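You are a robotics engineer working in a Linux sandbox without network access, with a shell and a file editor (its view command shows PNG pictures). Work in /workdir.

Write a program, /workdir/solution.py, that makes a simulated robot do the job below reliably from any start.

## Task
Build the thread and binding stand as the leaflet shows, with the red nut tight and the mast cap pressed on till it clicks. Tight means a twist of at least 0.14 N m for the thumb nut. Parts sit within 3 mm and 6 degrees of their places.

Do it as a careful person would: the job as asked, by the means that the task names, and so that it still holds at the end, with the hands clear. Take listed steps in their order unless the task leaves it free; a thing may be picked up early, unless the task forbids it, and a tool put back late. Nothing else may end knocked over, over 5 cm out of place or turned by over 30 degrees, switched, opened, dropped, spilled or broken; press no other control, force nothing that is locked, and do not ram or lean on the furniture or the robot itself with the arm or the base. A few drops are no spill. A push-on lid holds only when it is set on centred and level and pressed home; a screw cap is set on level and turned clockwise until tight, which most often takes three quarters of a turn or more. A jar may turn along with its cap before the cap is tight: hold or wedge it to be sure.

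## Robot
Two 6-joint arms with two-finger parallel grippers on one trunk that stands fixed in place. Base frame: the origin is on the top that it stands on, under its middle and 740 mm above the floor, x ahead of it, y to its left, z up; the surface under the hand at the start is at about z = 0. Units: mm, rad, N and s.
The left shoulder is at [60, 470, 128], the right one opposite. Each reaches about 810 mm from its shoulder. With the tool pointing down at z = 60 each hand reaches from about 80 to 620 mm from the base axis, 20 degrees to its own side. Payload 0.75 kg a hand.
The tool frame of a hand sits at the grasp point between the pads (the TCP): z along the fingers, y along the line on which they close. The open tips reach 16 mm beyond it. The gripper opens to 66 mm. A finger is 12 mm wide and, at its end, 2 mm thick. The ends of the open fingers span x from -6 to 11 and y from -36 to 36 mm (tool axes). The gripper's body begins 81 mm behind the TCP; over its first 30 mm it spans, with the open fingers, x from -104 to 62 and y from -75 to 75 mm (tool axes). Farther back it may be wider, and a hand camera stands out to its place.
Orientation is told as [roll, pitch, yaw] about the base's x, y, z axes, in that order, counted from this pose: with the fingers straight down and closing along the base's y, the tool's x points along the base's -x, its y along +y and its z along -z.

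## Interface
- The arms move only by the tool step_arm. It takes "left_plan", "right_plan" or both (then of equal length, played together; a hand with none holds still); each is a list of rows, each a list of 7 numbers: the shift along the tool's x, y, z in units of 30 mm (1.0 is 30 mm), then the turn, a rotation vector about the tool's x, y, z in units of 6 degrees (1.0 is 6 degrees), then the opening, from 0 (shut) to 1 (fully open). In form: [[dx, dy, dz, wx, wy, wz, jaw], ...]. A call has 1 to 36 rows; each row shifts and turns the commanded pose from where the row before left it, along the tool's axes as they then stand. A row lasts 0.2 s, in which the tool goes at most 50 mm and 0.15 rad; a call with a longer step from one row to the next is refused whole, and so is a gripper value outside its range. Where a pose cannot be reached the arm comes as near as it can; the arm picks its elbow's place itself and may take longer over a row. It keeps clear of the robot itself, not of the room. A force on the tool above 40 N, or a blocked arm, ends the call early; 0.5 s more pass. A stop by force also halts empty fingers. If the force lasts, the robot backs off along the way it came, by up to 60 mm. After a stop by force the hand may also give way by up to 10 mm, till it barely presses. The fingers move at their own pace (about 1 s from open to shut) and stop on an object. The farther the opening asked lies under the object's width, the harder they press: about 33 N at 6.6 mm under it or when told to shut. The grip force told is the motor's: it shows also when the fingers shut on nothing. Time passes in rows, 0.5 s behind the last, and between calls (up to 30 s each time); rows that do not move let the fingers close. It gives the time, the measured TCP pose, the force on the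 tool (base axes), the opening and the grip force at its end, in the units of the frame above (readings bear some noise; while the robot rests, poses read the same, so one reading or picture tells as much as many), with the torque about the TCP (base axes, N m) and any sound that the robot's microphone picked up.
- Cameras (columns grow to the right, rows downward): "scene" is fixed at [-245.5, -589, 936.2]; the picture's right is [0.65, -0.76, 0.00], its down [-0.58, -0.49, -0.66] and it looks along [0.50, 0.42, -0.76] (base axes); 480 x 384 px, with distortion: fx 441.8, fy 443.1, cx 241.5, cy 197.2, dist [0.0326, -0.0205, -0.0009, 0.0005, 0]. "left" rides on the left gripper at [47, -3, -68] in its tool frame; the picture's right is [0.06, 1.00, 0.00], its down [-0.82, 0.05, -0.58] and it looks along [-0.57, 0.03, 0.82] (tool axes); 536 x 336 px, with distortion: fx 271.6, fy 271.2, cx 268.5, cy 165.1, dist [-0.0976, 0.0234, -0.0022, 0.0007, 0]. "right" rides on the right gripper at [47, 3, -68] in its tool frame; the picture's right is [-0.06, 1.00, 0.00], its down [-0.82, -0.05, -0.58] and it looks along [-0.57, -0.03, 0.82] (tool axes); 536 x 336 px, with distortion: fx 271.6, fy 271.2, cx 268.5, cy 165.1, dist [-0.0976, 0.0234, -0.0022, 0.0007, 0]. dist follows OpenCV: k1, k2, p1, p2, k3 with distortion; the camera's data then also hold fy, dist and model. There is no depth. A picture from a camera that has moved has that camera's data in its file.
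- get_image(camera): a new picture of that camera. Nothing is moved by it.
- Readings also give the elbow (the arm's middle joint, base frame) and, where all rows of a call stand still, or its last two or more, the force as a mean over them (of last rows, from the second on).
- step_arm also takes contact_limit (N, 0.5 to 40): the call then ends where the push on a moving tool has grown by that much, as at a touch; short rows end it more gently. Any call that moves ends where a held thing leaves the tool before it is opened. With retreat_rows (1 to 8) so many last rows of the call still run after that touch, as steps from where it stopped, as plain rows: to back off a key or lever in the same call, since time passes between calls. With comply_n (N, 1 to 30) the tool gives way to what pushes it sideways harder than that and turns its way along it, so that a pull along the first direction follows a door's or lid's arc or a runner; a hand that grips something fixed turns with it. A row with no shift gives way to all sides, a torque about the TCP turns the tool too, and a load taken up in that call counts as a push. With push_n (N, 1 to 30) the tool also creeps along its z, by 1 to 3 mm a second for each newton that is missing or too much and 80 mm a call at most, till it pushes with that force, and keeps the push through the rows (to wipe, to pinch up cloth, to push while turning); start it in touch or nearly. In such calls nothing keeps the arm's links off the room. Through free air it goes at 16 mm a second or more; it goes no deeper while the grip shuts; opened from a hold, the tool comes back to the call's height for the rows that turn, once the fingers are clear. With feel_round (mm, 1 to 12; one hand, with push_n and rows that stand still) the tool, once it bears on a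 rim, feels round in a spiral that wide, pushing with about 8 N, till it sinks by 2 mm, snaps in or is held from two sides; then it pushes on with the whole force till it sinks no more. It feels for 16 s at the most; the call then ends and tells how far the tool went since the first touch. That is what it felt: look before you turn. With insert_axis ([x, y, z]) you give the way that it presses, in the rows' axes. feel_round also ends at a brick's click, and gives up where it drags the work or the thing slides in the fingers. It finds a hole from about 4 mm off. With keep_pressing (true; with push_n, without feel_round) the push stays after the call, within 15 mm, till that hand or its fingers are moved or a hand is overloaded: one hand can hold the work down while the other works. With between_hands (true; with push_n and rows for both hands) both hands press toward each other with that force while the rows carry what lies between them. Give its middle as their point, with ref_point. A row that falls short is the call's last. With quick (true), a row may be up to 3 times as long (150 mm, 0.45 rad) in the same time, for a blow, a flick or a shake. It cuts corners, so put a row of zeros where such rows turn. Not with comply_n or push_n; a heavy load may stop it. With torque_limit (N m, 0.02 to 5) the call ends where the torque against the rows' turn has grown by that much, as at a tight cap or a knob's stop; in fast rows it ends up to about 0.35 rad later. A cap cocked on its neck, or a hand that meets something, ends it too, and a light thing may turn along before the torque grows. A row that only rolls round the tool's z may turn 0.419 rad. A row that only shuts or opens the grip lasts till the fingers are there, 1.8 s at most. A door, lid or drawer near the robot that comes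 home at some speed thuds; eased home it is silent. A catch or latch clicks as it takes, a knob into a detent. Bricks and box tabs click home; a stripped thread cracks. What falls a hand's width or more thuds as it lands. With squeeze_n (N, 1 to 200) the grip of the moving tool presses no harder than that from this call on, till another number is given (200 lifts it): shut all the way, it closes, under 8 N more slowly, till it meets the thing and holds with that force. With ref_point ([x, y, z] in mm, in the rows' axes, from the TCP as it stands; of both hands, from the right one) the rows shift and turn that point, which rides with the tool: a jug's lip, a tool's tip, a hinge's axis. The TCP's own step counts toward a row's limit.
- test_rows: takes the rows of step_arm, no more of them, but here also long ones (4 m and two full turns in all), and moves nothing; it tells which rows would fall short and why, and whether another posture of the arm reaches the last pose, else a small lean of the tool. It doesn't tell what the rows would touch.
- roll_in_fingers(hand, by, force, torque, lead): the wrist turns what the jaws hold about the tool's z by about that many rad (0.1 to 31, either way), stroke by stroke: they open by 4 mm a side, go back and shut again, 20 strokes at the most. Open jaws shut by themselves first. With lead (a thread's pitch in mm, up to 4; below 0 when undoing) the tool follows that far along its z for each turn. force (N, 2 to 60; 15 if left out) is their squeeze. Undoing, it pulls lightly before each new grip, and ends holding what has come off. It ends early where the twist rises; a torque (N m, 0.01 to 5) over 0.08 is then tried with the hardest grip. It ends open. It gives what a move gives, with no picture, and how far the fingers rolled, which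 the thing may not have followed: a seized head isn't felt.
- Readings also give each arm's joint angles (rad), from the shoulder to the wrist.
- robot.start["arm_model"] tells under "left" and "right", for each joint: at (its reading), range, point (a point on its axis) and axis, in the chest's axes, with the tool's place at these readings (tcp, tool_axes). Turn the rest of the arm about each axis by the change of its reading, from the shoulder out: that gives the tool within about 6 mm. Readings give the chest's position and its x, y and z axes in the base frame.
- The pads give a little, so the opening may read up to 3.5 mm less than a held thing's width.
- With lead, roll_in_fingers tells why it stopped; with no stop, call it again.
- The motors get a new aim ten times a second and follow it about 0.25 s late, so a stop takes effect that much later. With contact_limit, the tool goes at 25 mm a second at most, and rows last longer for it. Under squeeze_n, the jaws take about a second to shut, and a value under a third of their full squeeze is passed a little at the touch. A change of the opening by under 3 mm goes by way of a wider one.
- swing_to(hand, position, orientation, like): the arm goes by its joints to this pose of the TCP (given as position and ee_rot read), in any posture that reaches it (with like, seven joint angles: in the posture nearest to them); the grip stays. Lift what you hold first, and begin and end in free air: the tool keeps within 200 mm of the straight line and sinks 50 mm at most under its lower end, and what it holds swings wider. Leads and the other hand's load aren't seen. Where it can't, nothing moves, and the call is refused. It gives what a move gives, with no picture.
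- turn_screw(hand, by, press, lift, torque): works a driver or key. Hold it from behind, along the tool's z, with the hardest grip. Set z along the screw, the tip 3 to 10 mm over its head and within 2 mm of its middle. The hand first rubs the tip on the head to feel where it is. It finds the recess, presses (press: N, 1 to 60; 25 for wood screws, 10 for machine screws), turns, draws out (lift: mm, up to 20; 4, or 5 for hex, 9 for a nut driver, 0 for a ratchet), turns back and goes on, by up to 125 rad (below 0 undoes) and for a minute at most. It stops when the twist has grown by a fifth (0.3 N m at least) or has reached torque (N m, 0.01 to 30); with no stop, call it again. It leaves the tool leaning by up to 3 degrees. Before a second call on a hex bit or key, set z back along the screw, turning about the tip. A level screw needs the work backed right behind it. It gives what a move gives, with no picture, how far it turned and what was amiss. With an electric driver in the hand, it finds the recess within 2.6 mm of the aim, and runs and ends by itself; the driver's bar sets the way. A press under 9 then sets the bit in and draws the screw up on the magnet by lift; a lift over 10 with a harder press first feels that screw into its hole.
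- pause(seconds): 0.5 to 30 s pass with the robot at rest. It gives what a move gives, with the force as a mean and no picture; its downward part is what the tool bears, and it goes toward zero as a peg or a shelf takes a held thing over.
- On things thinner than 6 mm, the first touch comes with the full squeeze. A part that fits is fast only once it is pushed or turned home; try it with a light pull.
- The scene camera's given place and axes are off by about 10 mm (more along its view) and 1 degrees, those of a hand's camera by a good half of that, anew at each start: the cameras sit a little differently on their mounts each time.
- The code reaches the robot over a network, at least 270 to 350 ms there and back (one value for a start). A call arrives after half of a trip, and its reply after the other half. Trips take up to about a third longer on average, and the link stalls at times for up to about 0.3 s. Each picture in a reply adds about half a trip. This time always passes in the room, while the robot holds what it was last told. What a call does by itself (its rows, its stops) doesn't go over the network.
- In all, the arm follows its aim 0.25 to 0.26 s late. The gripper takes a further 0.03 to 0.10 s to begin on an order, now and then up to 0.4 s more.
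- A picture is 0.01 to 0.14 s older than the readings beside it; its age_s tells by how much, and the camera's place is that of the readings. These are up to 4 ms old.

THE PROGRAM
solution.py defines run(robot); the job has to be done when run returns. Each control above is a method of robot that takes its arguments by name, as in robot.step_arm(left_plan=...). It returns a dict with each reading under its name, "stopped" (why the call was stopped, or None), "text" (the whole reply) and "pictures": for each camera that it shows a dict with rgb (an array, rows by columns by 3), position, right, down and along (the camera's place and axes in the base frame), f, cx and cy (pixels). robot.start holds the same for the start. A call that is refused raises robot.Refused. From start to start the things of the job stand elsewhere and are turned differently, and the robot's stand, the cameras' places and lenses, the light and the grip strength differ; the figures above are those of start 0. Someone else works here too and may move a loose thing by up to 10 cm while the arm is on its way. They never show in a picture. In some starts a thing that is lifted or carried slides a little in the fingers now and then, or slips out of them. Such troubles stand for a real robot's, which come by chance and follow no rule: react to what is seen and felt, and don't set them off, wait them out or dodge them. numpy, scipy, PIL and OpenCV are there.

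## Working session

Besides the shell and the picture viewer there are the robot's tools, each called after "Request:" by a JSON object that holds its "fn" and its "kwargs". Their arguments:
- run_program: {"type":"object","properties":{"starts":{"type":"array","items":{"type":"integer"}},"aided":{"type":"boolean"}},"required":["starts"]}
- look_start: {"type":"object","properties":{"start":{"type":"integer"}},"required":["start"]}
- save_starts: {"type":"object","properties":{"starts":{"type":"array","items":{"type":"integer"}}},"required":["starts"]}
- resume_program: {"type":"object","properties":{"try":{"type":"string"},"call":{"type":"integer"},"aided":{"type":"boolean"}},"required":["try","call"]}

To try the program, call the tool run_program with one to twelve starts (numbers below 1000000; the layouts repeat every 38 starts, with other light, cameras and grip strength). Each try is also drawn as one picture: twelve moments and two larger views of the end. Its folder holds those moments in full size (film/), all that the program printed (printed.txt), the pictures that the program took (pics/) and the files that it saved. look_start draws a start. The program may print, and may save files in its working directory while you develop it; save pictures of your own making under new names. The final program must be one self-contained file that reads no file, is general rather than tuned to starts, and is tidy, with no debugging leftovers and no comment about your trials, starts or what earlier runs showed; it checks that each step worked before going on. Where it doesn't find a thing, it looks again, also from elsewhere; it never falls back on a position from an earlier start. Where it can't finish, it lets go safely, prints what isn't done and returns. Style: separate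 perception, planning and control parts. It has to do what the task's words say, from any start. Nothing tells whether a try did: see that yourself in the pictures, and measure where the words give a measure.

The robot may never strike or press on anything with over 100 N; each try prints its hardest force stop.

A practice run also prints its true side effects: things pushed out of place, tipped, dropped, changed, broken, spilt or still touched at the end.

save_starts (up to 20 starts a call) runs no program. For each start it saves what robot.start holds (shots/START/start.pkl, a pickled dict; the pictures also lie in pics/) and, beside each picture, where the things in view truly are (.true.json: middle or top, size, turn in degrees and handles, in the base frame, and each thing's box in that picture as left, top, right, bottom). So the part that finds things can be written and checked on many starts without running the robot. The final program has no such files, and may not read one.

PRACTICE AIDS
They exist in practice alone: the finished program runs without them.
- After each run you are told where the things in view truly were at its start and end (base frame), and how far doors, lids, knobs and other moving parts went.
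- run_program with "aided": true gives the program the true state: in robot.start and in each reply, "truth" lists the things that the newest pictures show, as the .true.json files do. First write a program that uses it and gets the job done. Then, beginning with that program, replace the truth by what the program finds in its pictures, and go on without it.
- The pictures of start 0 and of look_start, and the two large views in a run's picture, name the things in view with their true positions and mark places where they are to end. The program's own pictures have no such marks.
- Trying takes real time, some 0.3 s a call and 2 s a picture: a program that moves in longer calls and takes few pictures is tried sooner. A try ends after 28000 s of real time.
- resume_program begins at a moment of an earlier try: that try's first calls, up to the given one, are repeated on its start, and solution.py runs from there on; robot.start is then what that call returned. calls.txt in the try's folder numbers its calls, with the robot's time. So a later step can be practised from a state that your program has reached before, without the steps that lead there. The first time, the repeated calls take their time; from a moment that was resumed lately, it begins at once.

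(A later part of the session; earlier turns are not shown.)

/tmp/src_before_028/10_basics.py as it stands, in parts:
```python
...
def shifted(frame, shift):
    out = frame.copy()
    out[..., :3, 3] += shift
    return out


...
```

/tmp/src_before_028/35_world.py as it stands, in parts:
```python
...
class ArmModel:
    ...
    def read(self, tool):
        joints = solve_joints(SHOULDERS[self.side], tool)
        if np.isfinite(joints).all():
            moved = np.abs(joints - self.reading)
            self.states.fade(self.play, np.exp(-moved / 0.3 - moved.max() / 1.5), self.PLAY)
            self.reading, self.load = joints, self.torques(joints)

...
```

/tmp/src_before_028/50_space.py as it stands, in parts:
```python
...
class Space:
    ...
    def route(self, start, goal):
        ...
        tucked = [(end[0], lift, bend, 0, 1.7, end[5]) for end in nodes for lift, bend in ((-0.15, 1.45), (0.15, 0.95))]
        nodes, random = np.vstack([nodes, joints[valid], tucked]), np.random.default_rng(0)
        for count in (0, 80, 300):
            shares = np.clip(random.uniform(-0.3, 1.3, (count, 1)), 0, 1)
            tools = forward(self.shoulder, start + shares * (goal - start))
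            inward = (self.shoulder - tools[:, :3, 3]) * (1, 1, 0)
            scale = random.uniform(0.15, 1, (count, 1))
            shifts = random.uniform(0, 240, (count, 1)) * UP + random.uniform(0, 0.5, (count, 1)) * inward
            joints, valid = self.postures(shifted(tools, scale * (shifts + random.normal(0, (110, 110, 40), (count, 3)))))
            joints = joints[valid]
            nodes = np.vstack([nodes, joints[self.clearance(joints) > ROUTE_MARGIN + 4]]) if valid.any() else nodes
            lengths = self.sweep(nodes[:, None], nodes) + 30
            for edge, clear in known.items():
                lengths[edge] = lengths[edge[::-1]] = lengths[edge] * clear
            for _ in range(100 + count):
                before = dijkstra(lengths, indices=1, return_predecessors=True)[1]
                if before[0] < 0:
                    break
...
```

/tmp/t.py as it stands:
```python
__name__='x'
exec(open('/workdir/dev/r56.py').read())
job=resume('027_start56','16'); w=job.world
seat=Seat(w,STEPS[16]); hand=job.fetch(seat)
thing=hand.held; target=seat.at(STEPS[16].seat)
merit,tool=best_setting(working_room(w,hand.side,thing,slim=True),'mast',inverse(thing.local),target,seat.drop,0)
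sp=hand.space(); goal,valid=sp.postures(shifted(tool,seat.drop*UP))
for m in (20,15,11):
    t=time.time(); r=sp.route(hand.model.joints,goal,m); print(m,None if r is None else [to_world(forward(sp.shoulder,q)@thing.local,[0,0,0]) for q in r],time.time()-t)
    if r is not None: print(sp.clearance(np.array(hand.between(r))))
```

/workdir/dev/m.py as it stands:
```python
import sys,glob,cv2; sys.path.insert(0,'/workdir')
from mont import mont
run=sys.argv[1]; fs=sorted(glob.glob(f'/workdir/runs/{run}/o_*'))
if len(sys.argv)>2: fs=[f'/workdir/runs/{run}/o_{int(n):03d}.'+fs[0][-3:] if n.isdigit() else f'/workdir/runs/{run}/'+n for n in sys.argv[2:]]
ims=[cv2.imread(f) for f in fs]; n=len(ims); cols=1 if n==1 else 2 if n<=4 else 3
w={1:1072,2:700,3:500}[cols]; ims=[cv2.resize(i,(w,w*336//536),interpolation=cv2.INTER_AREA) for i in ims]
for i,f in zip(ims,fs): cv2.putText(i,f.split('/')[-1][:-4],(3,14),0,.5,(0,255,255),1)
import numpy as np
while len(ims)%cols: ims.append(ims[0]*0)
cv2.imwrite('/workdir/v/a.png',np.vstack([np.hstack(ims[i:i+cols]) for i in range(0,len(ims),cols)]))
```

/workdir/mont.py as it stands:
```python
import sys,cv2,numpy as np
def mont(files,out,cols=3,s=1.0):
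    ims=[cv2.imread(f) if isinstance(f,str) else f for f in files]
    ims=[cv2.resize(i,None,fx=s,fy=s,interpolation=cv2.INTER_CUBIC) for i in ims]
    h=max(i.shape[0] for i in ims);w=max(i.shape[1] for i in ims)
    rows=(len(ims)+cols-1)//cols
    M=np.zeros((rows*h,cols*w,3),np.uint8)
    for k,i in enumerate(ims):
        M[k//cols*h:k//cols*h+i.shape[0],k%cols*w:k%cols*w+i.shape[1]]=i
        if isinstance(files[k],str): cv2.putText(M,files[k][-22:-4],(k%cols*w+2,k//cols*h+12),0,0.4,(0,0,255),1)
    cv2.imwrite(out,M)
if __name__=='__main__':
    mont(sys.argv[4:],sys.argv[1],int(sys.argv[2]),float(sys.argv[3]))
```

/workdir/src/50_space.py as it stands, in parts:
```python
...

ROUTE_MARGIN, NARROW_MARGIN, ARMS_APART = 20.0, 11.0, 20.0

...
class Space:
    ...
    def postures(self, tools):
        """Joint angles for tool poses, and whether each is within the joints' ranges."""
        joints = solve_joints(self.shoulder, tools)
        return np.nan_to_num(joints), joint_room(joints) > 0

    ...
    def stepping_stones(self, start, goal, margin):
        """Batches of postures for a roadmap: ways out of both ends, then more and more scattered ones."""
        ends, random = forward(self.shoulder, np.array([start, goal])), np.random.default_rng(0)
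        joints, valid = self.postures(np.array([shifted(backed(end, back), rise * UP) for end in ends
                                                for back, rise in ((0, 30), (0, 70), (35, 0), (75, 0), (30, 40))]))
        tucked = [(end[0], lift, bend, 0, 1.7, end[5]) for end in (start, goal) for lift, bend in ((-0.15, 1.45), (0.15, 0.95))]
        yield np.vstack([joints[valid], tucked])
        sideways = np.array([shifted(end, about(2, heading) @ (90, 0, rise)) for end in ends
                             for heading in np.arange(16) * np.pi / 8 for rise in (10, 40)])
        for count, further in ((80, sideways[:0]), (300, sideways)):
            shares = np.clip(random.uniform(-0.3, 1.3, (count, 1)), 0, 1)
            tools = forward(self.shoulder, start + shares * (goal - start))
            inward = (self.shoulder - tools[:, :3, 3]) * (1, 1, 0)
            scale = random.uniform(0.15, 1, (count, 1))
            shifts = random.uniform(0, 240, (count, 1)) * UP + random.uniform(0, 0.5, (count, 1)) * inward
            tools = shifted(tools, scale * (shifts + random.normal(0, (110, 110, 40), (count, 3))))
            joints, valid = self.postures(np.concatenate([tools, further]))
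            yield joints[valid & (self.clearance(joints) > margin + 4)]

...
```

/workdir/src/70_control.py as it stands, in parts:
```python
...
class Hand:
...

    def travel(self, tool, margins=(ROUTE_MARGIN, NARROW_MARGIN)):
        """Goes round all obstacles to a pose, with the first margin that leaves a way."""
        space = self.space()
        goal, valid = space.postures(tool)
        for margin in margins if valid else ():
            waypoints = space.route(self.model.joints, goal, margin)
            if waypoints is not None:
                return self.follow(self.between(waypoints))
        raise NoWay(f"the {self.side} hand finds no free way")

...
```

```bash
cd /workdir && export OMP_NUM_THREADS=1 OPENBLAS_NUM_THREADS=1 && cat > /tmp/e.py <<'EOF'
import sys; sys.path.insert(0,'/workdir/dev')
from edit import *
f='/workdir/src/50_space.py'
s=open(f).read()
a=s.index('        sideways = np.array('); b=s.index('            shares = np.clip(')
s=s[:a]+'        for count in (80, 300):\n'+s[b:]
s=s.replace('''            tools = shifted(tools, scale * (shifts + random.normal(0, (110, 110, 40), (count, 3))))
            joints, valid = self.postures(np.concatenate([tools, further]))
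''','''            joints, valid = self.postures(shifted(tools, scale * (shifts + random.normal(0, (110, 110, 40), (count, 3)))))
''')
s=s.replace('ROUTE_MARGIN, NARROW_MARGIN, ARMS_APART = 20.0, 11.0, 20.0','ROUTE_MARGIN, NARROW_MARGINS, ARMS_APART = 20.0, (15.0, 10.0), 20.0')
open(f,'w').write(s)
f='/workdir/src/70_control.py'
s=open(f).read()
s=s.replace('(ROUTE_MARGIN, NARROW_MARGIN)','(ROUTE_MARGIN, *NARROW_MARGINS)')
open(f,'w').write(s)
EOF
python /tmp/e.py && python /tmp/t.py; sed -n 60,120p src/50_space.py; echo; sed -n 840,900p runs/027_start51/trace.txt | cut -c1-200
```

```text
20 None 9.77974247932434
15 [array([372.41,  -1.63,  93.79]), array([337.12, -14.78,  64.93])] 0.9816064834594727
[14.24 15.07 17.33 23.88 28.77 34.79 41.9  37.09 29.27 23.07 18.85 16.87 17.23 19.9  19.9  19.24 20.37 21.  ]
11 [array([337.12, -14.78, 134.93]), array([337.12, -14.78,  64.93])] 0.34368419647216797
[17.4  21.33 27.91 37.98 45.   45.   35.02 25.22 17.88 13.83 13.53 16.62 22.24 29.31 29.31 25.17 21.02 20.68 21.  ]
    def sweep(start, end):
        """How far the hand's corners travel between two postures, roughly."""
        return norm((end - start) * (450, 450, 400, 200, 220, 100))

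    def is_clear(self, start, end, terminals, margin):
        """Whether a joint move keeps the margin, which tapers off toward the route's tight terminals."""
        joints = np.linspace(start, end, 2 + int(self.sweep(start, end) / 14))
        wanted = np.min([np.minimum(margin, gap - 2 + 0.15 * np.maximum(self.sweep(posture, joints) - 50, 0))
                         for posture, gap in terminals], axis=0)
        return all((self.clearance(joints[part]) >= wanted[part]).all() for part in (slice(2, None, 4), slice(None)))

    def stepping_stones(self, start, goal, margin):
        """Batches of postures for a roadmap: ways out of both ends, then more and more scattered ones."""
        ends, random = forward(self.shoulder, np.array([start, goal])), np.random.default_rng(0)
        joints, valid = self.postures(np.array([shifted(backed(end, back), rise * UP) for end in ends
                                                for back, rise in ((0, 30), (0, 70), (35, 0), (75, 0), (30, 40))]))
        tucked = [(end[0], lift, bend, 0, 1.7, end[5]) for end in (start, goal) for lift, bend in ((-0.15, 1.45), (0.15, 0.95))]
        yield np.vstack([joints[valid], tucked])
        for count in (80, 300):
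            shares = np.clip(random.uniform(-0.3, 1.3, (count, 1)), 0, 1)
            tools = forward(self.shoulder, start + shares * (goal - start))
            inward = (self.shoulder - tools[:, :3, 3]) * (1, 1, 0)
            scale = random.uniform(0.15, 1, (count, 1))
            shifts = random.uniform(0, 240, (count, 1)) * UP + random.uniform(0, 0.5, (count, 1)) * inward
            joints, valid = self.postures(shifted(tools, scale * (shifts + random.normal(0, (110, 110, 40), (count, 3)))))
            yield joints[valid & (self.clearance(joints) > margin + 4)]

    def route(self, start, goal, margin):
        """Postures to pass on a short free way, or None: a roadmap that is checked as it is searched."""
        nodes, known = np.array([start, goal]), {}
        terminals = list(zip(nodes, self.clearance(nodes)))
        for stage, stones in enumerate(self.stepping_stones(start, goal, margin)):
            nodes = np.vstack([nodes, stones])
            lengths = self.sweep(nodes[:, None], nodes) + 30
            for edge, clear in known.items():
                lengths[edge] = lengths[edge[::-1]] = lengths[edge] * clear
            for _ in range(100 * 2 ** stage):
                before = dijkstra(lengths, indices=1, return_predecessors=True)[1]
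                if before[0] < 0:
                    break
                chain = [0]
                while chain[-1] != 1:
                    chain.append(before[chain[-1]])
                for edge in zip(chain, chain[1:]):
                    if edge not in known:
                        known[edge] = self.is_clear(*nodes[list(edge)], terminals, margin)
                    if not known[edge]:
                        lengths[edge] = lengths[edge[::-1]] = 0
                        break
                else:
                    return nodes[chain[1:]]
        return None

821 down mast [-2.71 -3.63 22.36] [1.11 0.6 ] 10.2
822    move left 3 err [-0.68 -0.9  -2.49] F [-0.1, -2.2, -7.5] 11.3
823    move left 2 err [-0.29 -0.37  1.41] F [3.3, -1.4, 2.5] 11.3
824    move left 3 err [ 0.6  -1.82  7.59] F [-1.1, 2.4, 9.9] 11.4
825    look right 12 failed [] [] mast [165.69  -7.99  90.14] [-50.57   2.31]
825 down mast [-2.76 -3.58 22.28] [1.04 0.52] 9.9
826    move left 3 err [-0.8  -1.16 -1.96] F [-1.0, -2.4, -6.8] 11.3
827    move left 3 err [-0.51 -1.04  1.02] F [-1.2, 0.4, 3.0] 11.3
828    move left 3 err [ 0.67 -2.29  7.43] F [-0.8, 1.2, 10.4] 11.3
829    look right 12 failed [] [] mast [166.59  -8.37  88.62] [-50.8    2.43]
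829 down mast [-3.12 -3.86 22.06] [1.12 0.51] 10.4
830    move left 2 err [-1.27 -1.35 -2.18] F [-0.5, -1.9, -6.8] 11.3
831    move right 7 err [-0.1  -0.91 -2.71] F [1.0, -17.9, -0.6] 66.1
832    look right 12 failed [] [] mast [167.    -6.52  88.05] [-50.94   1.99]
833    move right 2 err [ 0.38 -0.25 -1.35] F [0.7, 2.0, -3.3] 66.1
834    look right 13 failed [] [] mast [167.07  -5.45  88.05] [-50.95   1.72]
835    move left 2 err [-0.19 -0.05  2.56] F [-1.2, 0.1, 3.1] 11.3
836    move left 3 err [ 1.67 -1.29  8.15] F [0.4, 0.8, 11.5] 11.3
837    look right 13 failed [] [] mast [169.44  -4.46  83.04] [-51.7    1.41]
837 down mast [ 0.35 -0.01 21.73] [ 0.42 -0.44] 11.5
838    move left 3 err [ 0.86 -0.08 -2.11] F [0.0, -1.3, -6.4] 11.3
839    move left 2 err [0.24 0.14 1.87] F [2.5, -0.4, 2.3] 11.3
840    move left 3 err [ 2.01 -1.    7.63] F [-0.5, 1.6, 10.0] 11.3
841    look right 13 failed [] [] mast [171.11  -4.37  80.13] [-52.12   1.4 ]
841 down mast [-0.15 -0.75 21.02] [ 0.67 -0.03] 10.0
841 SETBACK the mast does not slip on
843    move left 9 err [ 1.2   0.21 -1.27] F [0.1, -0.9, -6.0] 11.3
844    move right 32 err [-0.51  1.53 -0.69] F [6.5, 1.2, 3.8] 66.1
847    move left 45 err [0.71 0.38 0.06] F [-0.2, -0.8, 2.5] 11.1
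848    look left 1 failed [] [] mast [178.3   -0.95  84.75] [-51.9    0.26]
849    move left 2 err [ 0.52  0.56 -2.03] F [1.9, -8.7, -1.3] 11.1
850    move right 22 err [ 0.87 -1.29  0.44] F [-1.0, 2.0, 2.8] 66.1
851    look right 13 failed [] [] mast [177.68  -0.95  86.  ] [-51.78   0.26]
851 lined [ 1.46  1.29 12.33] [-0.26 -0.28] 1
852    move right 4 err [ 0.63 -0.69 -0.76] F [0.2, -12.0, -2.3] 66.1
853    look right 12 failed [] [] mast [177.7   -0.91  85.92] [-51.79   0.25]
853 lined [ 1.33  1.35 12.51] [-0.25 -0.24] 1
854    move left 4 err [0.98 0.68 0.05] F [0.0, -1.0, 2.4] 11.1
855    move left 3 err [ 0.02  1.37 -1.99] F [2.3, -0.7, -6.6] 11.1
856    move left 4 err [0.26 0.54 0.18] F [-0.5, -1.2, 3.5] 11.1
857    move left 2 err [ 0.24  0.96 -0.3 ] F [0.7, -1.0, 2.7] 11.1
858    move left 2 err [ 0.33  0.38 -0.31] F [-0.3, -1.5, 2.9] 11.1
859    move left 2 err [ 0.31 -0.21 -0.33] F [-0.6, -1.5, 3.3] 11.1
860    move left 2 err [ 0.51  0.21 -0.25] F [0.3, -1.3, 3.1] 11.1
861    move left 4 err [0.35 0.21 0.18] F [-0.2, -2.1, 2.4] 11.1
862    move left 3 err [0.09 0.18 0.05] F [0.1, -1.6, 2.9] 11.1
863    move left 2 err [-0.03  0.31  0.21] F [-0.8, -0.1, 3.1] 11.1
864    move left 2 err [ 0.57 -0.37  2.59] F [-2.1, -1.4, 6.0] 11.1
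865    move left 2 err [ 0.76 -0.64  5.45] F [-0.8, -2.3, 8.7] 11.1
866    look right 12 failed [] [] mast [178.2   -0.51  84.75] [-51.95   0.11]
866 down mast [ 1.85  0.47 13.59] [-0.35 -0.33] 8.7
868    move left 7 err [ 0.57  0.78 -0.67] F [1.2, -0.9, -5.0] 22.3
869    look right 12 failed [] []
869 placed mast 1 True [ 0.04 -0.04 15.  ] [ 0.11 -0.01]
869 CHECKPOINT 17 cpu 317.298
869 ===== 17 guide
869 carry left -3.899 [449.85  77.36   0.  ] 20.659 39.794 False
870    move right 26 err [ 0.5  -0.4   0.88] F [6.3, 1.4, 4.1] 66.1
873    move left 44 err [ 0.37 -1.35  2.17] F [-7.9, 5.3, 1.0] 35.0
874    look left 6 failed [] []
875    move left 4 err [ 1.03 -0.58  0.54] F [-6.1, 6.0, 1.8] 35.0
```

```bash
cd /workdir && grep -nE "===== 16" -A130 runs/027_start51/trace.txt | grep -E "=====|carry|lined|down|placed|SETBACK|TEXT" | cut -c1-170; grep -nE "===== 16" -A260 runs/027_start51/trace.txt | tail -130 | grep -E "=====|carry|lined|down|placed|SETBACK|TEXT" | cut -c1-170
```

```text
671:679 ===== 16 mast
672-679 carry left -1.376 [476.76 312.22   5.99] 185.5 0.0 False
686-694 lined [-0.68  0.28 15.15] [-0.12  0.18] 1
689-696 lined [-0.46 -0.06 15.36] [-0.28  0.22] 1
697-703 down mast [ 2.09  0.39 29.88] [-0.41 -0.13] 13.5
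702-707 down mast [ 3.46  0.53 29.55] [-0.54 -0.75] 20.8
707-711 down mast [ 2.6   0.3  29.04] [-0.82 -0.24] 15.5
712-715 down mast [ 3.4   0.48 28.9 ] [-0.68 -0.75] 19.4
721-723 down mast [ 1.02  0.44 28.38] [ 0.02 -1.  ] 20.4
726-727 down mast [ 1.05  0.42 28.19] [-0.34 -0.87] 17.1
731-731 down mast [ 0.47 -0.01 27.7 ] [-0.29 -0.71] 17.7
736-735 down mast [-0.27 -0.63 27.74] [-0.28 -0.87] 17.6
741-739 down mast [-0.87 -1.44 27.12] [ 0.25 -0.87] 18.5
746-743 down mast [-1.26 -1.75 26.32] [ 0.39 -0.87] 16.4
755-751 down mast [ 1.46  0.29 28.82] [-0.3  -1.98] 20.3
760-755 down mast [ 0.58  0.04 28.09] [-0.1 -1.8] 17.2
765-759 down mast [ 0.6   0.03 27.91] [-0.18 -1.63] 17.0
770-763 down mast [ 0.74  0.06 27.56] [-0.06 -1.55] 17.3
775-767 down mast [ 0.59  0.05 27.61] [-0.13 -1.68] 16.9
780-771 down mast [ 0.33 -0.08 27.06] [ 0.01 -1.37] 16.7
790-780 down mast [-0.42 -0.22 25.63] [ 0.51 -1.28] 15.9
795-784 down mast [ 0.13 -0.08 25.38] [ 0.3  -1.09] 14.9
800-788 down mast [-0.37 -0.17 25.  ] [ 0.42 -1.05] 14.0
805-792 down mast [-0.61 -0.3  24.18] [ 0.47 -0.9 ] 13.8
810-796 down mast [-0.29 -0.18 24.09] [ 0.35 -0.84] 12.1
815-800 down mast [-0.39 -0.27 23.74] [ 0.46 -0.64] 11.2
825-809 down mast [-1.62 -2.   23.09] [0.73 0.16] 9.6
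830-813 down mast [-2.06 -3.06 22.68] [0.96 0.3 ] 10.2
835-817 down mast [-2.85 -3.7  22.55] [1.05 0.56] 10.1
840-821 down mast [-2.71 -3.63 22.36] [1.11 0.6 ] 10.2
845-825 down mast [-2.76 -3.58 22.28] [1.04 0.52] 9.9
850-829 down mast [-3.12 -3.86 22.06] [1.12 0.51] 10.4
859-837 down mast [ 0.35 -0.01 21.73] [ 0.42 -0.44] 11.5
864-841 down mast [-0.15 -0.75 21.02] [ 0.67 -0.03] 10.0
865-841 SETBACK the mast does not slip on
873-851 lined [ 1.46  1.29 12.33] [-0.26 -0.28] 1
876-853 lined [ 1.33  1.35 12.51] [-0.25 -0.24] 1
890-866 down mast [ 1.85  0.47 13.59] [-0.35 -0.33] 8.7
893-869 placed mast 1 True [ 0.04 -0.04 15.  ] [ 0.11 -0.01]
895-869 ===== 17 guide
896-869 carry left -3.899 [449.85  77.36   0.  ] 20.659 39.794 False
910-885 lined [ 0.82 -0.77 15.2 ] [-0.08  0.33] 1
913-887 lined [ 0.58 -2.26 15.66] [0.3  0.14] 1
925-898 down guide [  0.64  -0.12 240.95] [-0.15  0.83] 9.4
928-901 placed guide 1 True [  0.11   0.3  241.15] [ 0.38 -0.41]
930-901 ===== 18 cap
931-901 carry left -2.487 [151.21  13.49   0.01] 20.827 9.948 False
```

```bash
cd /workdir && sed -n 671,735p runs/027_start51/trace.txt | cut -c1-170; grep -n "MAST_SOCKET_TOP\b" src/20_shapes.py
```

```text
679 ===== 16 mast
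679 carry left -1.376 [476.76 312.22   5.99] 185.5 0.0 False
680    move right 18 err [1.17 0.07 0.65] F [6.6, 1.1, 3.2] 41.0
682    move left 26 err [-1.68 -0.39  1.36] F [1.2, -0.4, 3.3] 28.2
683    look left 2 failed [] []
684    move left 5 err [ 0.58 -0.57  2.32] F [13.2, -3.9, 5.0] 28.2
685    look left 2 failed [] []
686    move left 6 err [0.37 0.67 1.02] F [12.1, -4.9, 4.4] 28.2
688    move left 8 err [-0.08  0.17 -2.64] F [-11.4, 4.7, -7.6] 11.3
689    look left 1 failed ['mast'] [] mast [  5.2   -0.18 186.41] [-0.17  0.06]
690    move left 22 err [-0.32 -1.3  -4.06] F [1.9, -2.0, 4.0] 11.3
691    look left 8 failed ['mast'] [] mast [  5.2   -0.19 186.44] [-0.17  0.06]
692    move left 2 err [-0.85 -0.16  0.69] F [9.1, -9.1, 5.1] 11.3
693    move right 29 err [ 0.9  -0.74 -1.39] F [-2.1, -10.3, -0.9] 66.1
694    look right 12 failed [] [] mast [  5.14  -0.13 186.43] [-0.01  0.02]
694 lined [-0.68  0.28 15.15] [-0.12  0.18] 1
695    move right 7 err [-1.75  0.05 -0.99] F [0.1, -17.1, -1.6] 66.1
696    look right 12 failed [] [] mast [  4.72  -0.11 186.45] [-0.01 -0.03]
696 lined [-0.46 -0.06 15.36] [-0.28  0.22] 1
697    move left 5 err [ 0.88 -0.27 -0.57] F [0.8, -1.1, 3.0] 11.3
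698    move left 2 err [ 1.09 -0.49 -2.72] F [3.6, -4.2, 3.5] 11.3
699    move left 2 err [ 0.79 -0.09 -2.93] F [4.3, -4.9, 3.0] 11.3
700    move left 2 err [ 0.89 -0.19 -2.03] F [4.5, -4.0, 2.9] 11.3
701    move left 2 err [ 0.89  0.   -2.44] F [5.6, -6.1, 2.6] 11.3
702    move left 4 err [ 1.01 -0.13  5.79] F [5.2, -5.5, 13.5] 11.2
703    look right 13 failed [] [] mast [  5.97  -0.07 186.48] [-0.45 -0.05]
703 down mast [ 2.09  0.39 29.88] [-0.41 -0.13] 13.5
704    move left 3 err [0.5  0.01 1.09] F [-6.8, 6.9, -6.8] 11.3
705    move left 3 err [1.02 0.08 0.29] F [2.0, -2.1, 3.2] 11.3
706    move left 4 err [ 1.67 -1.37 11.37] F [2.5, -2.5, 20.8] 11.3
707    look right 12 failed [] [] mast [ 12.36  -1.39 186.41] [-2.57  0.38]
707 down mast [ 3.46  0.53 29.55] [-0.54 -0.75] 20.8
708    move left 3 err [-0.17 -0.84 -1.47] F [1.7, -1.8, -5.9] 11.2
709    move left 3 err [ 0.24 -0.75  0.24] F [7.7, -7.7, 2.7] 11.2
710    move left 4 err [-0.12 -0.4  11.12] F [3.4, -4.0, 15.5] 11.4
711    look right 12 failed [] [] mast [ 17.34  -1.98 186.17] [-4.11  0.58]
711 down mast [ 2.6   0.3  29.04] [-0.82 -0.24] 15.5
712    move left 3 err [ 0.56  0.31 -1.35] F [-7.9, 7.1, -6.2] 11.4
713    move left 3 err [ 0.76 -0.1   1.05] F [2.1, -1.9, 3.3] 11.1
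714    move left 4 err [ 1.11 -1.44 11.56] F [2.4, -2.8, 19.4] 11.6
715    look right 12 failed [] [] mast [ 24.64  -3.4  185.58] [-6.5   1.04]
715 down mast [ 3.4   0.48 28.9 ] [-0.68 -0.75] 19.4
716    move left 2 err [-0.1  -0.68 -1.18] F [0.9, -0.9, -7.2] 11.5
717    move right 2 err [-0.46  0.9   4.78] F [0.1, 22.8, -0.2] 66.1
718    look right 13 failed [] [] mast [ 24.99  -2.75 185.91] [-6.48  0.85]
719    move right 7 err [ 1.56 -1.32  0.98] F [2.5, 13.2, -0.9] 66.1
720    look right 12 failed [] [] mast [ 24.79  -3.05 185.79] [-6.48  0.78]
721    move left 3 err [-0.23 -0.28  0.  ] F [1.3, -1.0, 4.2] 11.5
722    move left 4 err [ 1.04 -2.9  10.9 ] F [2.1, -2.8, 20.4] 11.6
723    look right 11 failed [] [] mast [ 32.48  -6.04 184.53] [-8.83  1.75]
723 down mast [ 1.02  0.44 28.38] [ 0.02 -1.  ] 20.4
724    move left 3 err [-1.2  -0.23 -2.07] F [1.3, -0.6, -6.3] 11.5
725    move left 3 err [-1.09 -0.65  0.15] F [4.2, -3.4, 1.5] 11.5
726    move left 4 err [-0.22 -1.27 11.56] F [2.2, -2.8, 17.1] 11.7
727    look right 11 failed [] [] mast [ 39.04  -8.37 183.46] [-11.17   2.51]
727 down mast [ 1.05  0.42 28.19] [-0.34 -0.87] 17.1
728    move left 3 err [-1.62 -1.06 -1.66] F [-0.2, -1.8, -6.1] 11.5
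729    move left 3 err [-1.8  -1.37 -0.14] F [6.1, -7.0, 2.8] 11.5
730    move left 4 err [-0.44 -2.76 11.09] F [2.1, -2.5, 17.7] 11.6
731    look right 10 failed ['plate'] [] mast [ 47.07 -10.58 181.55] [-13.5    3.22]
731 down mast [ 0.47 -0.01 27.7 ] [-0.29 -0.71] 17.7
732    move left 3 err [-2.24 -2.16 -3.46] F [-0.5, -1.5, -7.2] 11.2
733    move left 3 err [-2.43 -2.16 -0.65] F [5.6, -7.3, 3.4] 11.2
734    move left 4 err [-1.15 -3.53 11.27] F [0.6, -1.6, 17.6] 12.1
735    look right 11 failed [] [] mast [ 55.78 -12.1  179.2 ] [-16.12   3.71]
144:BASE_TOP, PIN_SOCKET_TOP, MAST_SOCKET_TOP, BOSS_TOP, SHAFT_TOP, STUD_TOP = 15.0, 32.8, 43.0, 24.0, 85.0, 97.0
```

```bash
cd /workdir && for d in runs/02[12347]_*; do [ -f $d/trace.txt ] && n=$(grep -c "down mast" $d/trace.txt) && [ $n -gt 0 ] && echo "$(basename $d) $(grep -A1 '===== 16' $d/trace.txt | grep carry | awk '{print $3,$(NF-2),$(NF-1)}') : $(grep 'down mast' $d/trace.txt | head -8 | sed -E 's/.*mast \[ *([-0-9.]+) +([-0-9.]+) +([-0-9.]+) *\].*/\3/' | tr '\n' ' ')"; done; grep -n "mast socket" src/*.py | head; sed -n 140,200p src/20_shapes.py
```

```text
021_start1 left 186.827 9.948 : 15.19 
021_start11 left 186.827 9.948 : 15.43 
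021_start19 left 187.643 19.897 : 15.31 
021_start2 left 185.5 0.0 : 16.29 
021_start21 left 186.827 9.948 : 15.91 
021_start29 left 187.923 29.845 : 14.54 
021_start3 left 187.659 39.794 : 15.24 
021_start34 left 187.643 19.897 : 43.21 15.11 
021_start7 left 186.827 9.948 : 15.13 
024_start25 left 186.827 9.948 : 44.56 16.55 
024_start31 left 186.827 9.948 : 15.33 
027_start50 left 186.827 9.948 : 15.58 
027_start51 left 185.5 0.0 : 29.88 29.55 29.04 28.9 28.38 28.19 27.7 27.74 
027_start52 left 187.643 19.897 : 14.74 
027_start53 left 186.827 9.948 : 15.43 
027_start54 left 187.643 19.897 : 15.99 
027_start55 left 186.827 9.948 : 15.93 
027_start57 left 187.643 19.897 : 16.91 
027_start58 left 187.923 29.845 : 15.33 
027_start59 left 186.827 9.948 : 14.79 
027_start60 left 187.923 29.845 : 15.22 
027_start61 left 187.643 19.897 : 15.26 
src/20_shapes.py:148:FITTINGS = (("socket", OUTER_PIN_Y), ("socket", INNER_PIN_Y), ("mast socket", MAST_Y), ("stud", STUD_Y))
src/20_shapes.py:201:    "mast socket": Shape().box(0, 28, 10.9, 10.9).frame(28, 6.4, 6.4),
        return points[shown], directions[shown] / norm(directions[shown])[:, None]


OUTER_PIN_Y, MAST_Y, INNER_PIN_Y, STUD_Y = 144.7, 82.7, 20.7, -122.4
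BASE_TOP, PIN_SOCKET_TOP, MAST_SOCKET_TOP, BOSS_TOP, SHAFT_TOP, STUD_TOP = 15.0, 32.8, 43.0, 24.0, 85.0, 97.0
MAST_SHOULDER, MAST_LENGTH, PIN_LENGTH, RACK_FLOOR = 226.0, 246.0, 100.0, 6.0
RACKED = (("mast", 0.0), ("pin", -48.0), ("pin", -96.0))
LEAFLET_LEAN = 0.545
FITTINGS = (("socket", OUTER_PIN_Y), ("socket", INNER_PIN_Y), ("mast socket", MAST_Y), ("stud", STUD_Y))


def deck_shape():
    """The base without its fittings."""
    shape, half_x, half_y = Shape(), 37.4, 177.2
    for z0, z1, radius in ((3.9, 14, 20.2), (14, BASE_TOP, 19.4)):
        shape.boxes += [[-half_x - radius, -half_y, z0, half_x + radius, half_y, z1],
                        [-half_x, -half_y - radius, z0, half_x, half_y + radius, z1]]
        shape.rounds += [[i * half_x, j * half_y, z0, radius, z1, radius] for i in (-1, 1) for j in (-1, 1)]
    for z, radius in ((3.9, 20.2), (14, 20.2), (BASE_TOP, 19.4)):
        for k, (i, j) in enumerate(((1, 1), (-1, 1), (-1, -1), (1, -1))):
            shape.rim(z, radius, i * half_x, j * half_y, arc=(k * np.pi / 2, (k + 1) * np.pi / 2), faint=True)
        for i in (-1, 1):
            shape.line((i * (half_x + radius), -half_y, z), (i * (half_x + radius), half_y, z), faint=True)
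            shape.line((-half_x, i * (half_y + radius), z), (half_x, i * (half_y + radius), z), faint=True)
    return shape


def stud_shape():
    shape = Shape()
    for z0, z1, radius in ((BASE_TOP, BOSS_TOP, 14.8), (BOSS_TOP, SHAFT_TOP, 5), (SHAFT_TOP, STUD_TOP, 4)):
        shape.lathe((z0 - BASE_TOP, radius), (z1 - BASE_TOP, radius), plain=[0], sharp=[1])
    return shape


def guide_shape():
    shape = Shape().box(0, 12, 9.8, 9.8).frame(12, 4.4, 4.4)
    shape.boxes.append([-4.7, -62.1, 0, 4.7, 62.1, 12])
    for side in (-1, 1):
        shape.lathe((0, 8.5), (12, 8.5), y=side * 62.1, sharp=[0]).rim(12, 4.2, y=side * 62.1)
        for x in (-4.7, 4.7):
            for z in (0, 12):
                shape.line((x, side * 9.8, z), (x, side * 55, z), faint=True)
    return shape


def cone_shape():
    shape = Shape().lathe((10, 34), (102, 24.6), (108, 16), sharp=[0], plain=[2])
    return shape.lathe((108, 12), (120, 12), sharp=[0, 1]).rim(120, 9)


def post_shape():
    """The robot's own pole, which leans backward."""
    shape = Shape().lathe((0, 52), (70, 52), (130, 30))
    for x, z0, z1 in ((-10, 70, 150), (-45, 150, 250), (-80, 250, 350), (-115, 350, 600)):
        shape.lathe((z0, 35), (z1, 35), x=x)
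    return shape


SHAPES = {kind: shape.done() for kind, shape in {
    "deck": deck_shape(),
    "socket": Shape().lathe((0, 11.8), (17.5, 11.8), plain=[0], sharp=[1]).rim(17.5, 4.1),
```

```bash
cd /workdir && python dev/m.py 027_start51 703 715 755 780 817 841 2>&1 | tail -1
```

```text
(no output)
```

View /workdir/v/a.png

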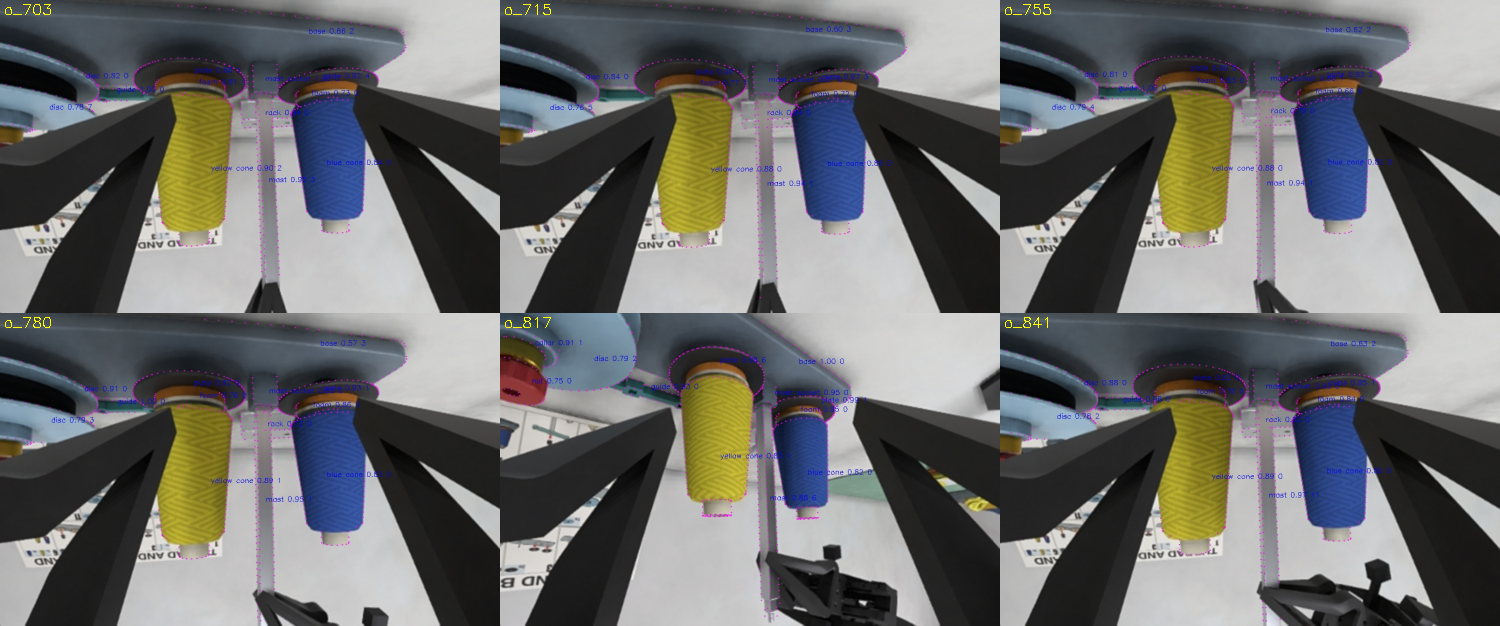

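```bash
cd /workdir && python dev/m.py 027_start51 685 689 691 694 696 848 2>&1 | tail -1; sed -n 1,250p src/38_scene.py
```

```text
# ======================================================================================
# Perception 3: finding things by colour and following them by their edges
# ======================================================================================

# log(red / green), log(blue / green), leeway of both, and the range of log brightness (table: 0)
COLOURS = {
    "base": (-0.12, 0.10, 0.07, -1.0, -0.25), "disc": (-0.19, 0.12, 0.08, -0.6, 0.3),
    "blue cone": (-0.36, 0.55, 0.22, -1.7, -0.3), "yellow cone": (0.06, -1.05, 0.3, -1.3, 0.0),
    "foam": (0.42, -0.82, 0.2, -1.0, 0.0), "felt": (-0.62, -0.42, 0.22, -1.6, -0.5),
    "guide": (-0.6, 0.01, 0.24, -1.6, -0.4), "nut": (1.05, 0.04, 0.42, -1.6, -0.4),
    "collar": (0.22, -0.8, 0.34, -1.7, 0.0), "roll": (0.01, 0.06, 0.12, -2.6, -1.1),
    "plate": (-0.02, 0.03, 0.08, -1.8, -0.75), "holder": (-0.04, 0.05, 0.08, -1.6, -0.5),
    "cap": (-0.02, 0.05, 0.1, -2.3, -0.8)}
STEEL = (-0.01, 0.03, 0.07, -1.3, 0.4)
COUNTS = {"pin": 2, "plate": 2, "foam": 2, "holder": 2, "disc": 2}
POLES = ("pin", "mast")
TURN_MATTERS = ("base", "rack", "guide", "mast", "leaflet")
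TABLE = ((-90, 820), (-860, 660))
NEAREST_WALLS = (680.0, -580.0)         # x of the wall ahead and y of the wall on the right, till they are seen
GLIMPSED, ATTESTED = 1.2, 4.0          # the evidence of one good sighting at the most, and of several
HELD_CREEP = np.array([0.15, 0.05, 0.15, 0.003, 0.005, 0.002])     # along and about the tool's axes
HELD_SLIDE = np.array([3.0, 0.2, 3.0, 0.02, 0.06, 0.01])


def colour_mask(picture, kind):
    red, blue, leeway, darkest, brightest = COLOURS.get(kind, STEEL)
    shades = picture.shades
    return ((np.hypot(shades[..., 0] - red, shades[..., 1] - blue) < leeway)
            & (shades[..., 2] > darkest) & (shades[..., 2] < brightest))


def stands_out(picture, kind, frame, free):
    """Whether a thing's silhouette has its colour, and most of what lies round it has another."""
    body = picture.silhouette(SHAPES[kind].hulls, frame)
    inner, ring = (grown(1 - body, 1) == 0) & free, (grown(body, 5) > grown(body, 2)) & free
    if not inner.any() or not ring.any():
        return False
    unlike = norm((picture.shades[ring] - np.median(picture.shades[inner], axis=0)) * (3, 3, 1))
    return colour_mask(picture, kind)[inner].mean() > 0.55 and np.mean(unlike > (0.6 if kind == "cap" else 0.25)) > 0.55


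def votes(pictures, merit_of, points, frames):
    """For each pose, the merit that the pictures hold at the points, per point."""
    spots = (np.einsum("kij,nj->kni", frames[:, :3, :3], points) + frames[:, None, :3, 3]).astype(np.float32)
    total = np.zeros(len(frames))
    for picture in pictures:
        local = to_local(picture.pose.astype(np.float32), spots)
        pixels = np.rint(picture.pixels(local)).astype(int)
        inside = ((pixels >= 0) & (pixels < picture.size)).all(axis=-1) & (local[..., 2] < 750)
        pixels[~inside] = 0
        total += (merit_of[picture][pixels[..., 1], pixels[..., 0]] * inside).mean(axis=1)
    return total


def resting(kind, across):
    """Deviations of a thing that lies on something level."""
    return [across, across, 0.02, 1e-4, 1e-4, across / 200 if kind in TURN_MATTERS else 1e-5]


class Thing(Body):
    """A part. `place` is "table", "rack", "hand", "seat" (on the stand, not yet home) or "stand";
    `evidence` counts good sightings."""

    def __init__(self, states, kind, parent, local, deviations, place="table"):
        super().__init__(states, parent, local, deviations)
        self.kind, self.shape, self.place, self.evidence = kind, SHAPES[kind], place, 0.0

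    @property
    def is_glimpse(self):
        return self.place == "table" and self.evidence <= GLIMPSED


class World:
    def __init__(self, start):
        self.states = Filter()
        self.arms = {side: ArmModel(self.states, side, start) for side in SHOULDERS}
        self.things, self.racked = [], list(RACKED)
        self.trial = Body(self.states, None, np.eye(4), np.zeros(6))
        self.last_seen, self.walls, self.bumps = {}, list(NEAREST_WALLS), {side: [] for side in SHOULDERS}
        self.fixtures = [(SHAPES["arm foot"], pose((*shoulder[:2], 0))) for shoulder in SHOULDERS.values()]
        self.fixtures.append((SHAPES["post"], pose()))

    def add(self, kind, parent, local, deviations, place="table"):
        self.things.append(Thing(self.states, kind, parent, local, deviations, place))
        return self.things[-1]

    def all(self, kind, *places):
        """The things of a kind, the best attested first."""
        found = [thing for thing in self.things if thing.kind == kind and (not places or thing.place in places)]
        return sorted(found, key=lambda thing: -thing.evidence)

    def one(self, kind):
        return next(iter(self.all(kind)), None)

    def loose(self, kind):
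        """The well attested parts of a kind that are still to be taken."""
        things = [thing for thing in self.all(kind, "table", "rack") if not thing.is_glimpse]
        return things[:COUNTS.get(kind, 1)]

    def misses(self, kind):
        return len(self.loose(kind) + self.all(kind, "hand", "seat", "stand")) < COUNTS.get(kind, 1)

    def solid_things(self):
        return [thing for thing in self.things if thing.evidence > 0.7 or thing.place != "table" or thing.kind not in COLOURS]

    def blockers(self):
        return [(thing.shape, thing.pose) for thing in self.solid_things()] + self.fixtures

    def screens(self):
        """The large things that hide parts of the table."""
        return [(thing.shape, thing.pose) for thing in self.all("leaflet")] + self.fixtures

    def forget(self, thing):
        """Drops a thing, with all that stands on it."""
        self.last_seen[thing.kind] = thing.position
        self.things = [other for other in self.things if thing not in (other, other.parent)]

    def add_fallen(self, kind, frame):
        """Adds a part in any pose, in place of what has been glimpsed there."""
        self.things = [thing for thing in self.things if not (
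            thing.is_glimpse and SHAPES[kind].distance(to_local(frame, thing.position[None]))[0] < thing.shape.high[0] + 10)]
        tilt = min(0.04, 1.5 / SHAPES[kind].radius)
        self.add(kind, None, frame, [1.5, 1.5, 4 if kind in POLES else 1.5, tilt, tilt, 0.03 if kind in TURN_MATTERS else 1e-5]).evidence = ATTESTED

    def detail_base(self):
        """From now on the sockets and the stud are measured each by itself."""
        base = self.one("base")
        self.things = [thing for thing in self.things if thing.kind != "base" or thing is base]
        base.shape, base.place = SHAPES["deck"], "stand"
        for kind, y in FITTINGS:
            self.add(kind, base, pose((0, y, BASE_TOP)), [0.25, 0.25, 0.1, 0.002, 0.002, 0.002], "stand")

    def grasp(self, thing, arm, grip):
        """Hangs a thing on the hand whose fingers have just shut on it and drawn it to their middle."""
        if thing.place == "rack":
            self.racked.remove(min(self.racked, key=lambda pole: abs(pole[1] - thing.local[1, 3])))
        tips = to_world(thing.pose @ grip, PAD)
        thing.pass_to(arm, [0.3, 0.3, 0.2, 0.006, 0.006, 0.006])
        thing.place = "hand"
        thing.shake(arm.pose @ pose(PAD), [0, 5, 0, 0.01, 0, 0])
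        rates = arm.pose[:3, 1] @ self.relative_spread(thing, arm, tips)[0][:3]
        weight = np.array([[1 / 0.4 ** 2]])
        self.states.measure(rates[None], weight, -weight[0] * to_local(arm.pose, tips)[1])

    def disturb(self, base, pole):
        """Allows that the base has crept, and that a pole has rocked in its socket."""
        self.states.loosen(base.part, resting("base", 0.05) * np.array([1, 1, 0, 0, 0, 1]))
        if pole:
            pole.shake(pole.pose @ pose((0, 0, 10)), [0, 0, 0, 0.002, 0.002, 0])

    def relative_spread(self, body, other, point):
        rates = twist_at(point) @ (body.rates() - other.rates())
        return rates, rates @ self.states.spread @ rates.T

    def prepare(self, picture, body, shape):
        """A fit for a body, with the rates of its measurement and the doubt that no picture removes."""
        camera = self.arms[picture.camera].camera
        picture.pose, frame = camera.pose, body.pose
        rates, spread = self.relative_spread(body, camera, frame[:3, 3])
        sight = to_world(frame, shape.centre) - picture.eye
        floor = np.diag([(0.03 + 0.0005 * norm(sight)) ** 2] * 3 + [0.003 ** 2] * 3)
        floor[:3, :3] += 0.005 ** 2 * np.outer(sight, sight) + (shape is SHAPES["deck"]) * 0.6 ** 2 * np.eye(3)
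        carry = twist_at(frame[:3, 3] - to_world(frame, shape.centre))
        floor = carry @ floor @ carry.T
        blockers = [(thing.shape, thing.pose) for thing in self.things if thing is not body]
        return Fit(picture, shape, frame, spread + floor, blockers), rates, floor

    def accept(self, fit, rates, floor):
        damping = np.linalg.inv(np.eye(6) + fit.weight @ floor)
        self.states.measure(rates, damping @ fit.weight, damping @ fit.pull)
        fit.picture.pose = self.arms[fit.picture.camera].camera.pose

    def calibrate_fingers(self, pictures):
        """Places a camera relative to its fingers, the one thing that is dark in all its pictures of an opening."""
        picture = copy(pictures[0])
        picture.image = np.clip(np.max([each.image for each in pictures], axis=0), 80, 150)
        self.aim(picture)
        arm, picture.blocked[:] = self.arms[picture.camera], 0
        rates, spread = self.relative_spread(arm, arm.camera, arm.pose[:3, 3])
        floor = np.diag(np.square([0.2, 0.2, 0.3, 0.003, 0.003, 0.003]))
        fit = Fit(picture, jaws_shape(picture.opening), arm.pose, spread + floor)
        fit.seek()
        good = fit.refine((14, 9, 6, 4, 3, 2, 1.5)) and fit.support > 0.6 and fit.surprise < 40
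        picture.fits.append((fit, good, "fingers"))
        if good:
            self.accept(fit, rates, floor)

    def aim(self, picture):
        """Sets the camera's arm to its posture in the picture and marks what the robot itself hides."""
        arm = self.arms[picture.camera]
        arm.read(picture.told @ inverse(arm.mount))
        picture.pose, picture.blocked[:] = arm.camera.pose, 0
        picture.block_fingers(arm.pose, 4)

    def track(self, picture, thing, least=0.55):
        """Measures a known thing. True if it is there, False if it should show but does not fit, else None."""
        if thing.kind == "leaflet" or norm(thing.position - picture.eye) > (750 if thing.kind == "base" else 600):
            return None
        if thing.place == "hand":
            return self.track_held(picture, thing)
        fit, rates, floor = self.prepare(picture, thing, thing.shape)
        if len(fit.local) < 16 or (fit.share < 0.3 and thing.place == "table" and thing.kind in COLOURS.keys() - {"base"}):
            return None
        fit.seek()
        good = fit.refine() and fit.support > least and fit.surprise < 25
        if good and thing.place == "table" and thing.kind in COLOURS and thing.evidence < ATTESTED:
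            good = stands_out(picture, thing.kind, fit.frame, picture.blocked == 0)
        picture.fits.append((fit, good, thing.kind))
        if good:
            self.accept(fit, rates, floor)
            thing.evidence += fit.support * fit.share
        return good

    def regain(self, picture, thing):
        """Tries again on a thing that did not fit, allowing that it was nudged and that the arm is further off."""
        spread, root = self.states.spread.copy(), thing.parent or thing
        self.states.loosen(root.part, resting(root.kind, 5))
        self.states.loosen(self.arms[picture.camera].play, 1.5 * ArmModel.PLAY)
        if thing.kind in POLES:
            thing.shake(thing.pose, [0, 0, 0, 0.015, 0.015, 0])
        good = self.track(picture, thing, 0.68)
        if not good:
            self.states.spread = spread
        return bool(good)

    def track_held(self, picture, thing):
        """Measures a thing in the fingers, where it may have slid or swung about the fingertips."""
        tips = thing.parent.pose @ pose(PAD - (0, 0, 2))
        known, spread = thing.pose, self.states.spread.copy()
        trials = []
        swings = (None, 0, *(side * 0.15 * step for step in range(1, 6) for side in (-1, 1)))
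        end_on = thing.kind == "pin" and thing.parent.side == picture.camera
        for swing in swings[:1] if end_on else swings:
            self.states.spread = spread.copy()
            thing.move_to(tips @ pose(rotation=about(1, swing or 0)) @ inverse(tips) @ known)
            thing.shake(tips, HELD_CREEP if swing is None else HELD_SLIDE)
            fit, rates, floor = self.prepare(picture, thing, thing.shape)
            if len(fit.local) >= 16:
                fit.seek()
                if fit.refine():
                    merit = fit.match - 0.004 * fit.surprise - (0 if swing is None else 0.04 + 0.1 * abs(swing))
                    trials.append((merit, fit, rates, floor, self.states.spread))
            if swing == 0 and (not trials or max(trial[1].support for trial in trials) > 0.7):
                break
        self.states.spread = spread
        thing.move_to(known)
        if not trials:
            return None
```

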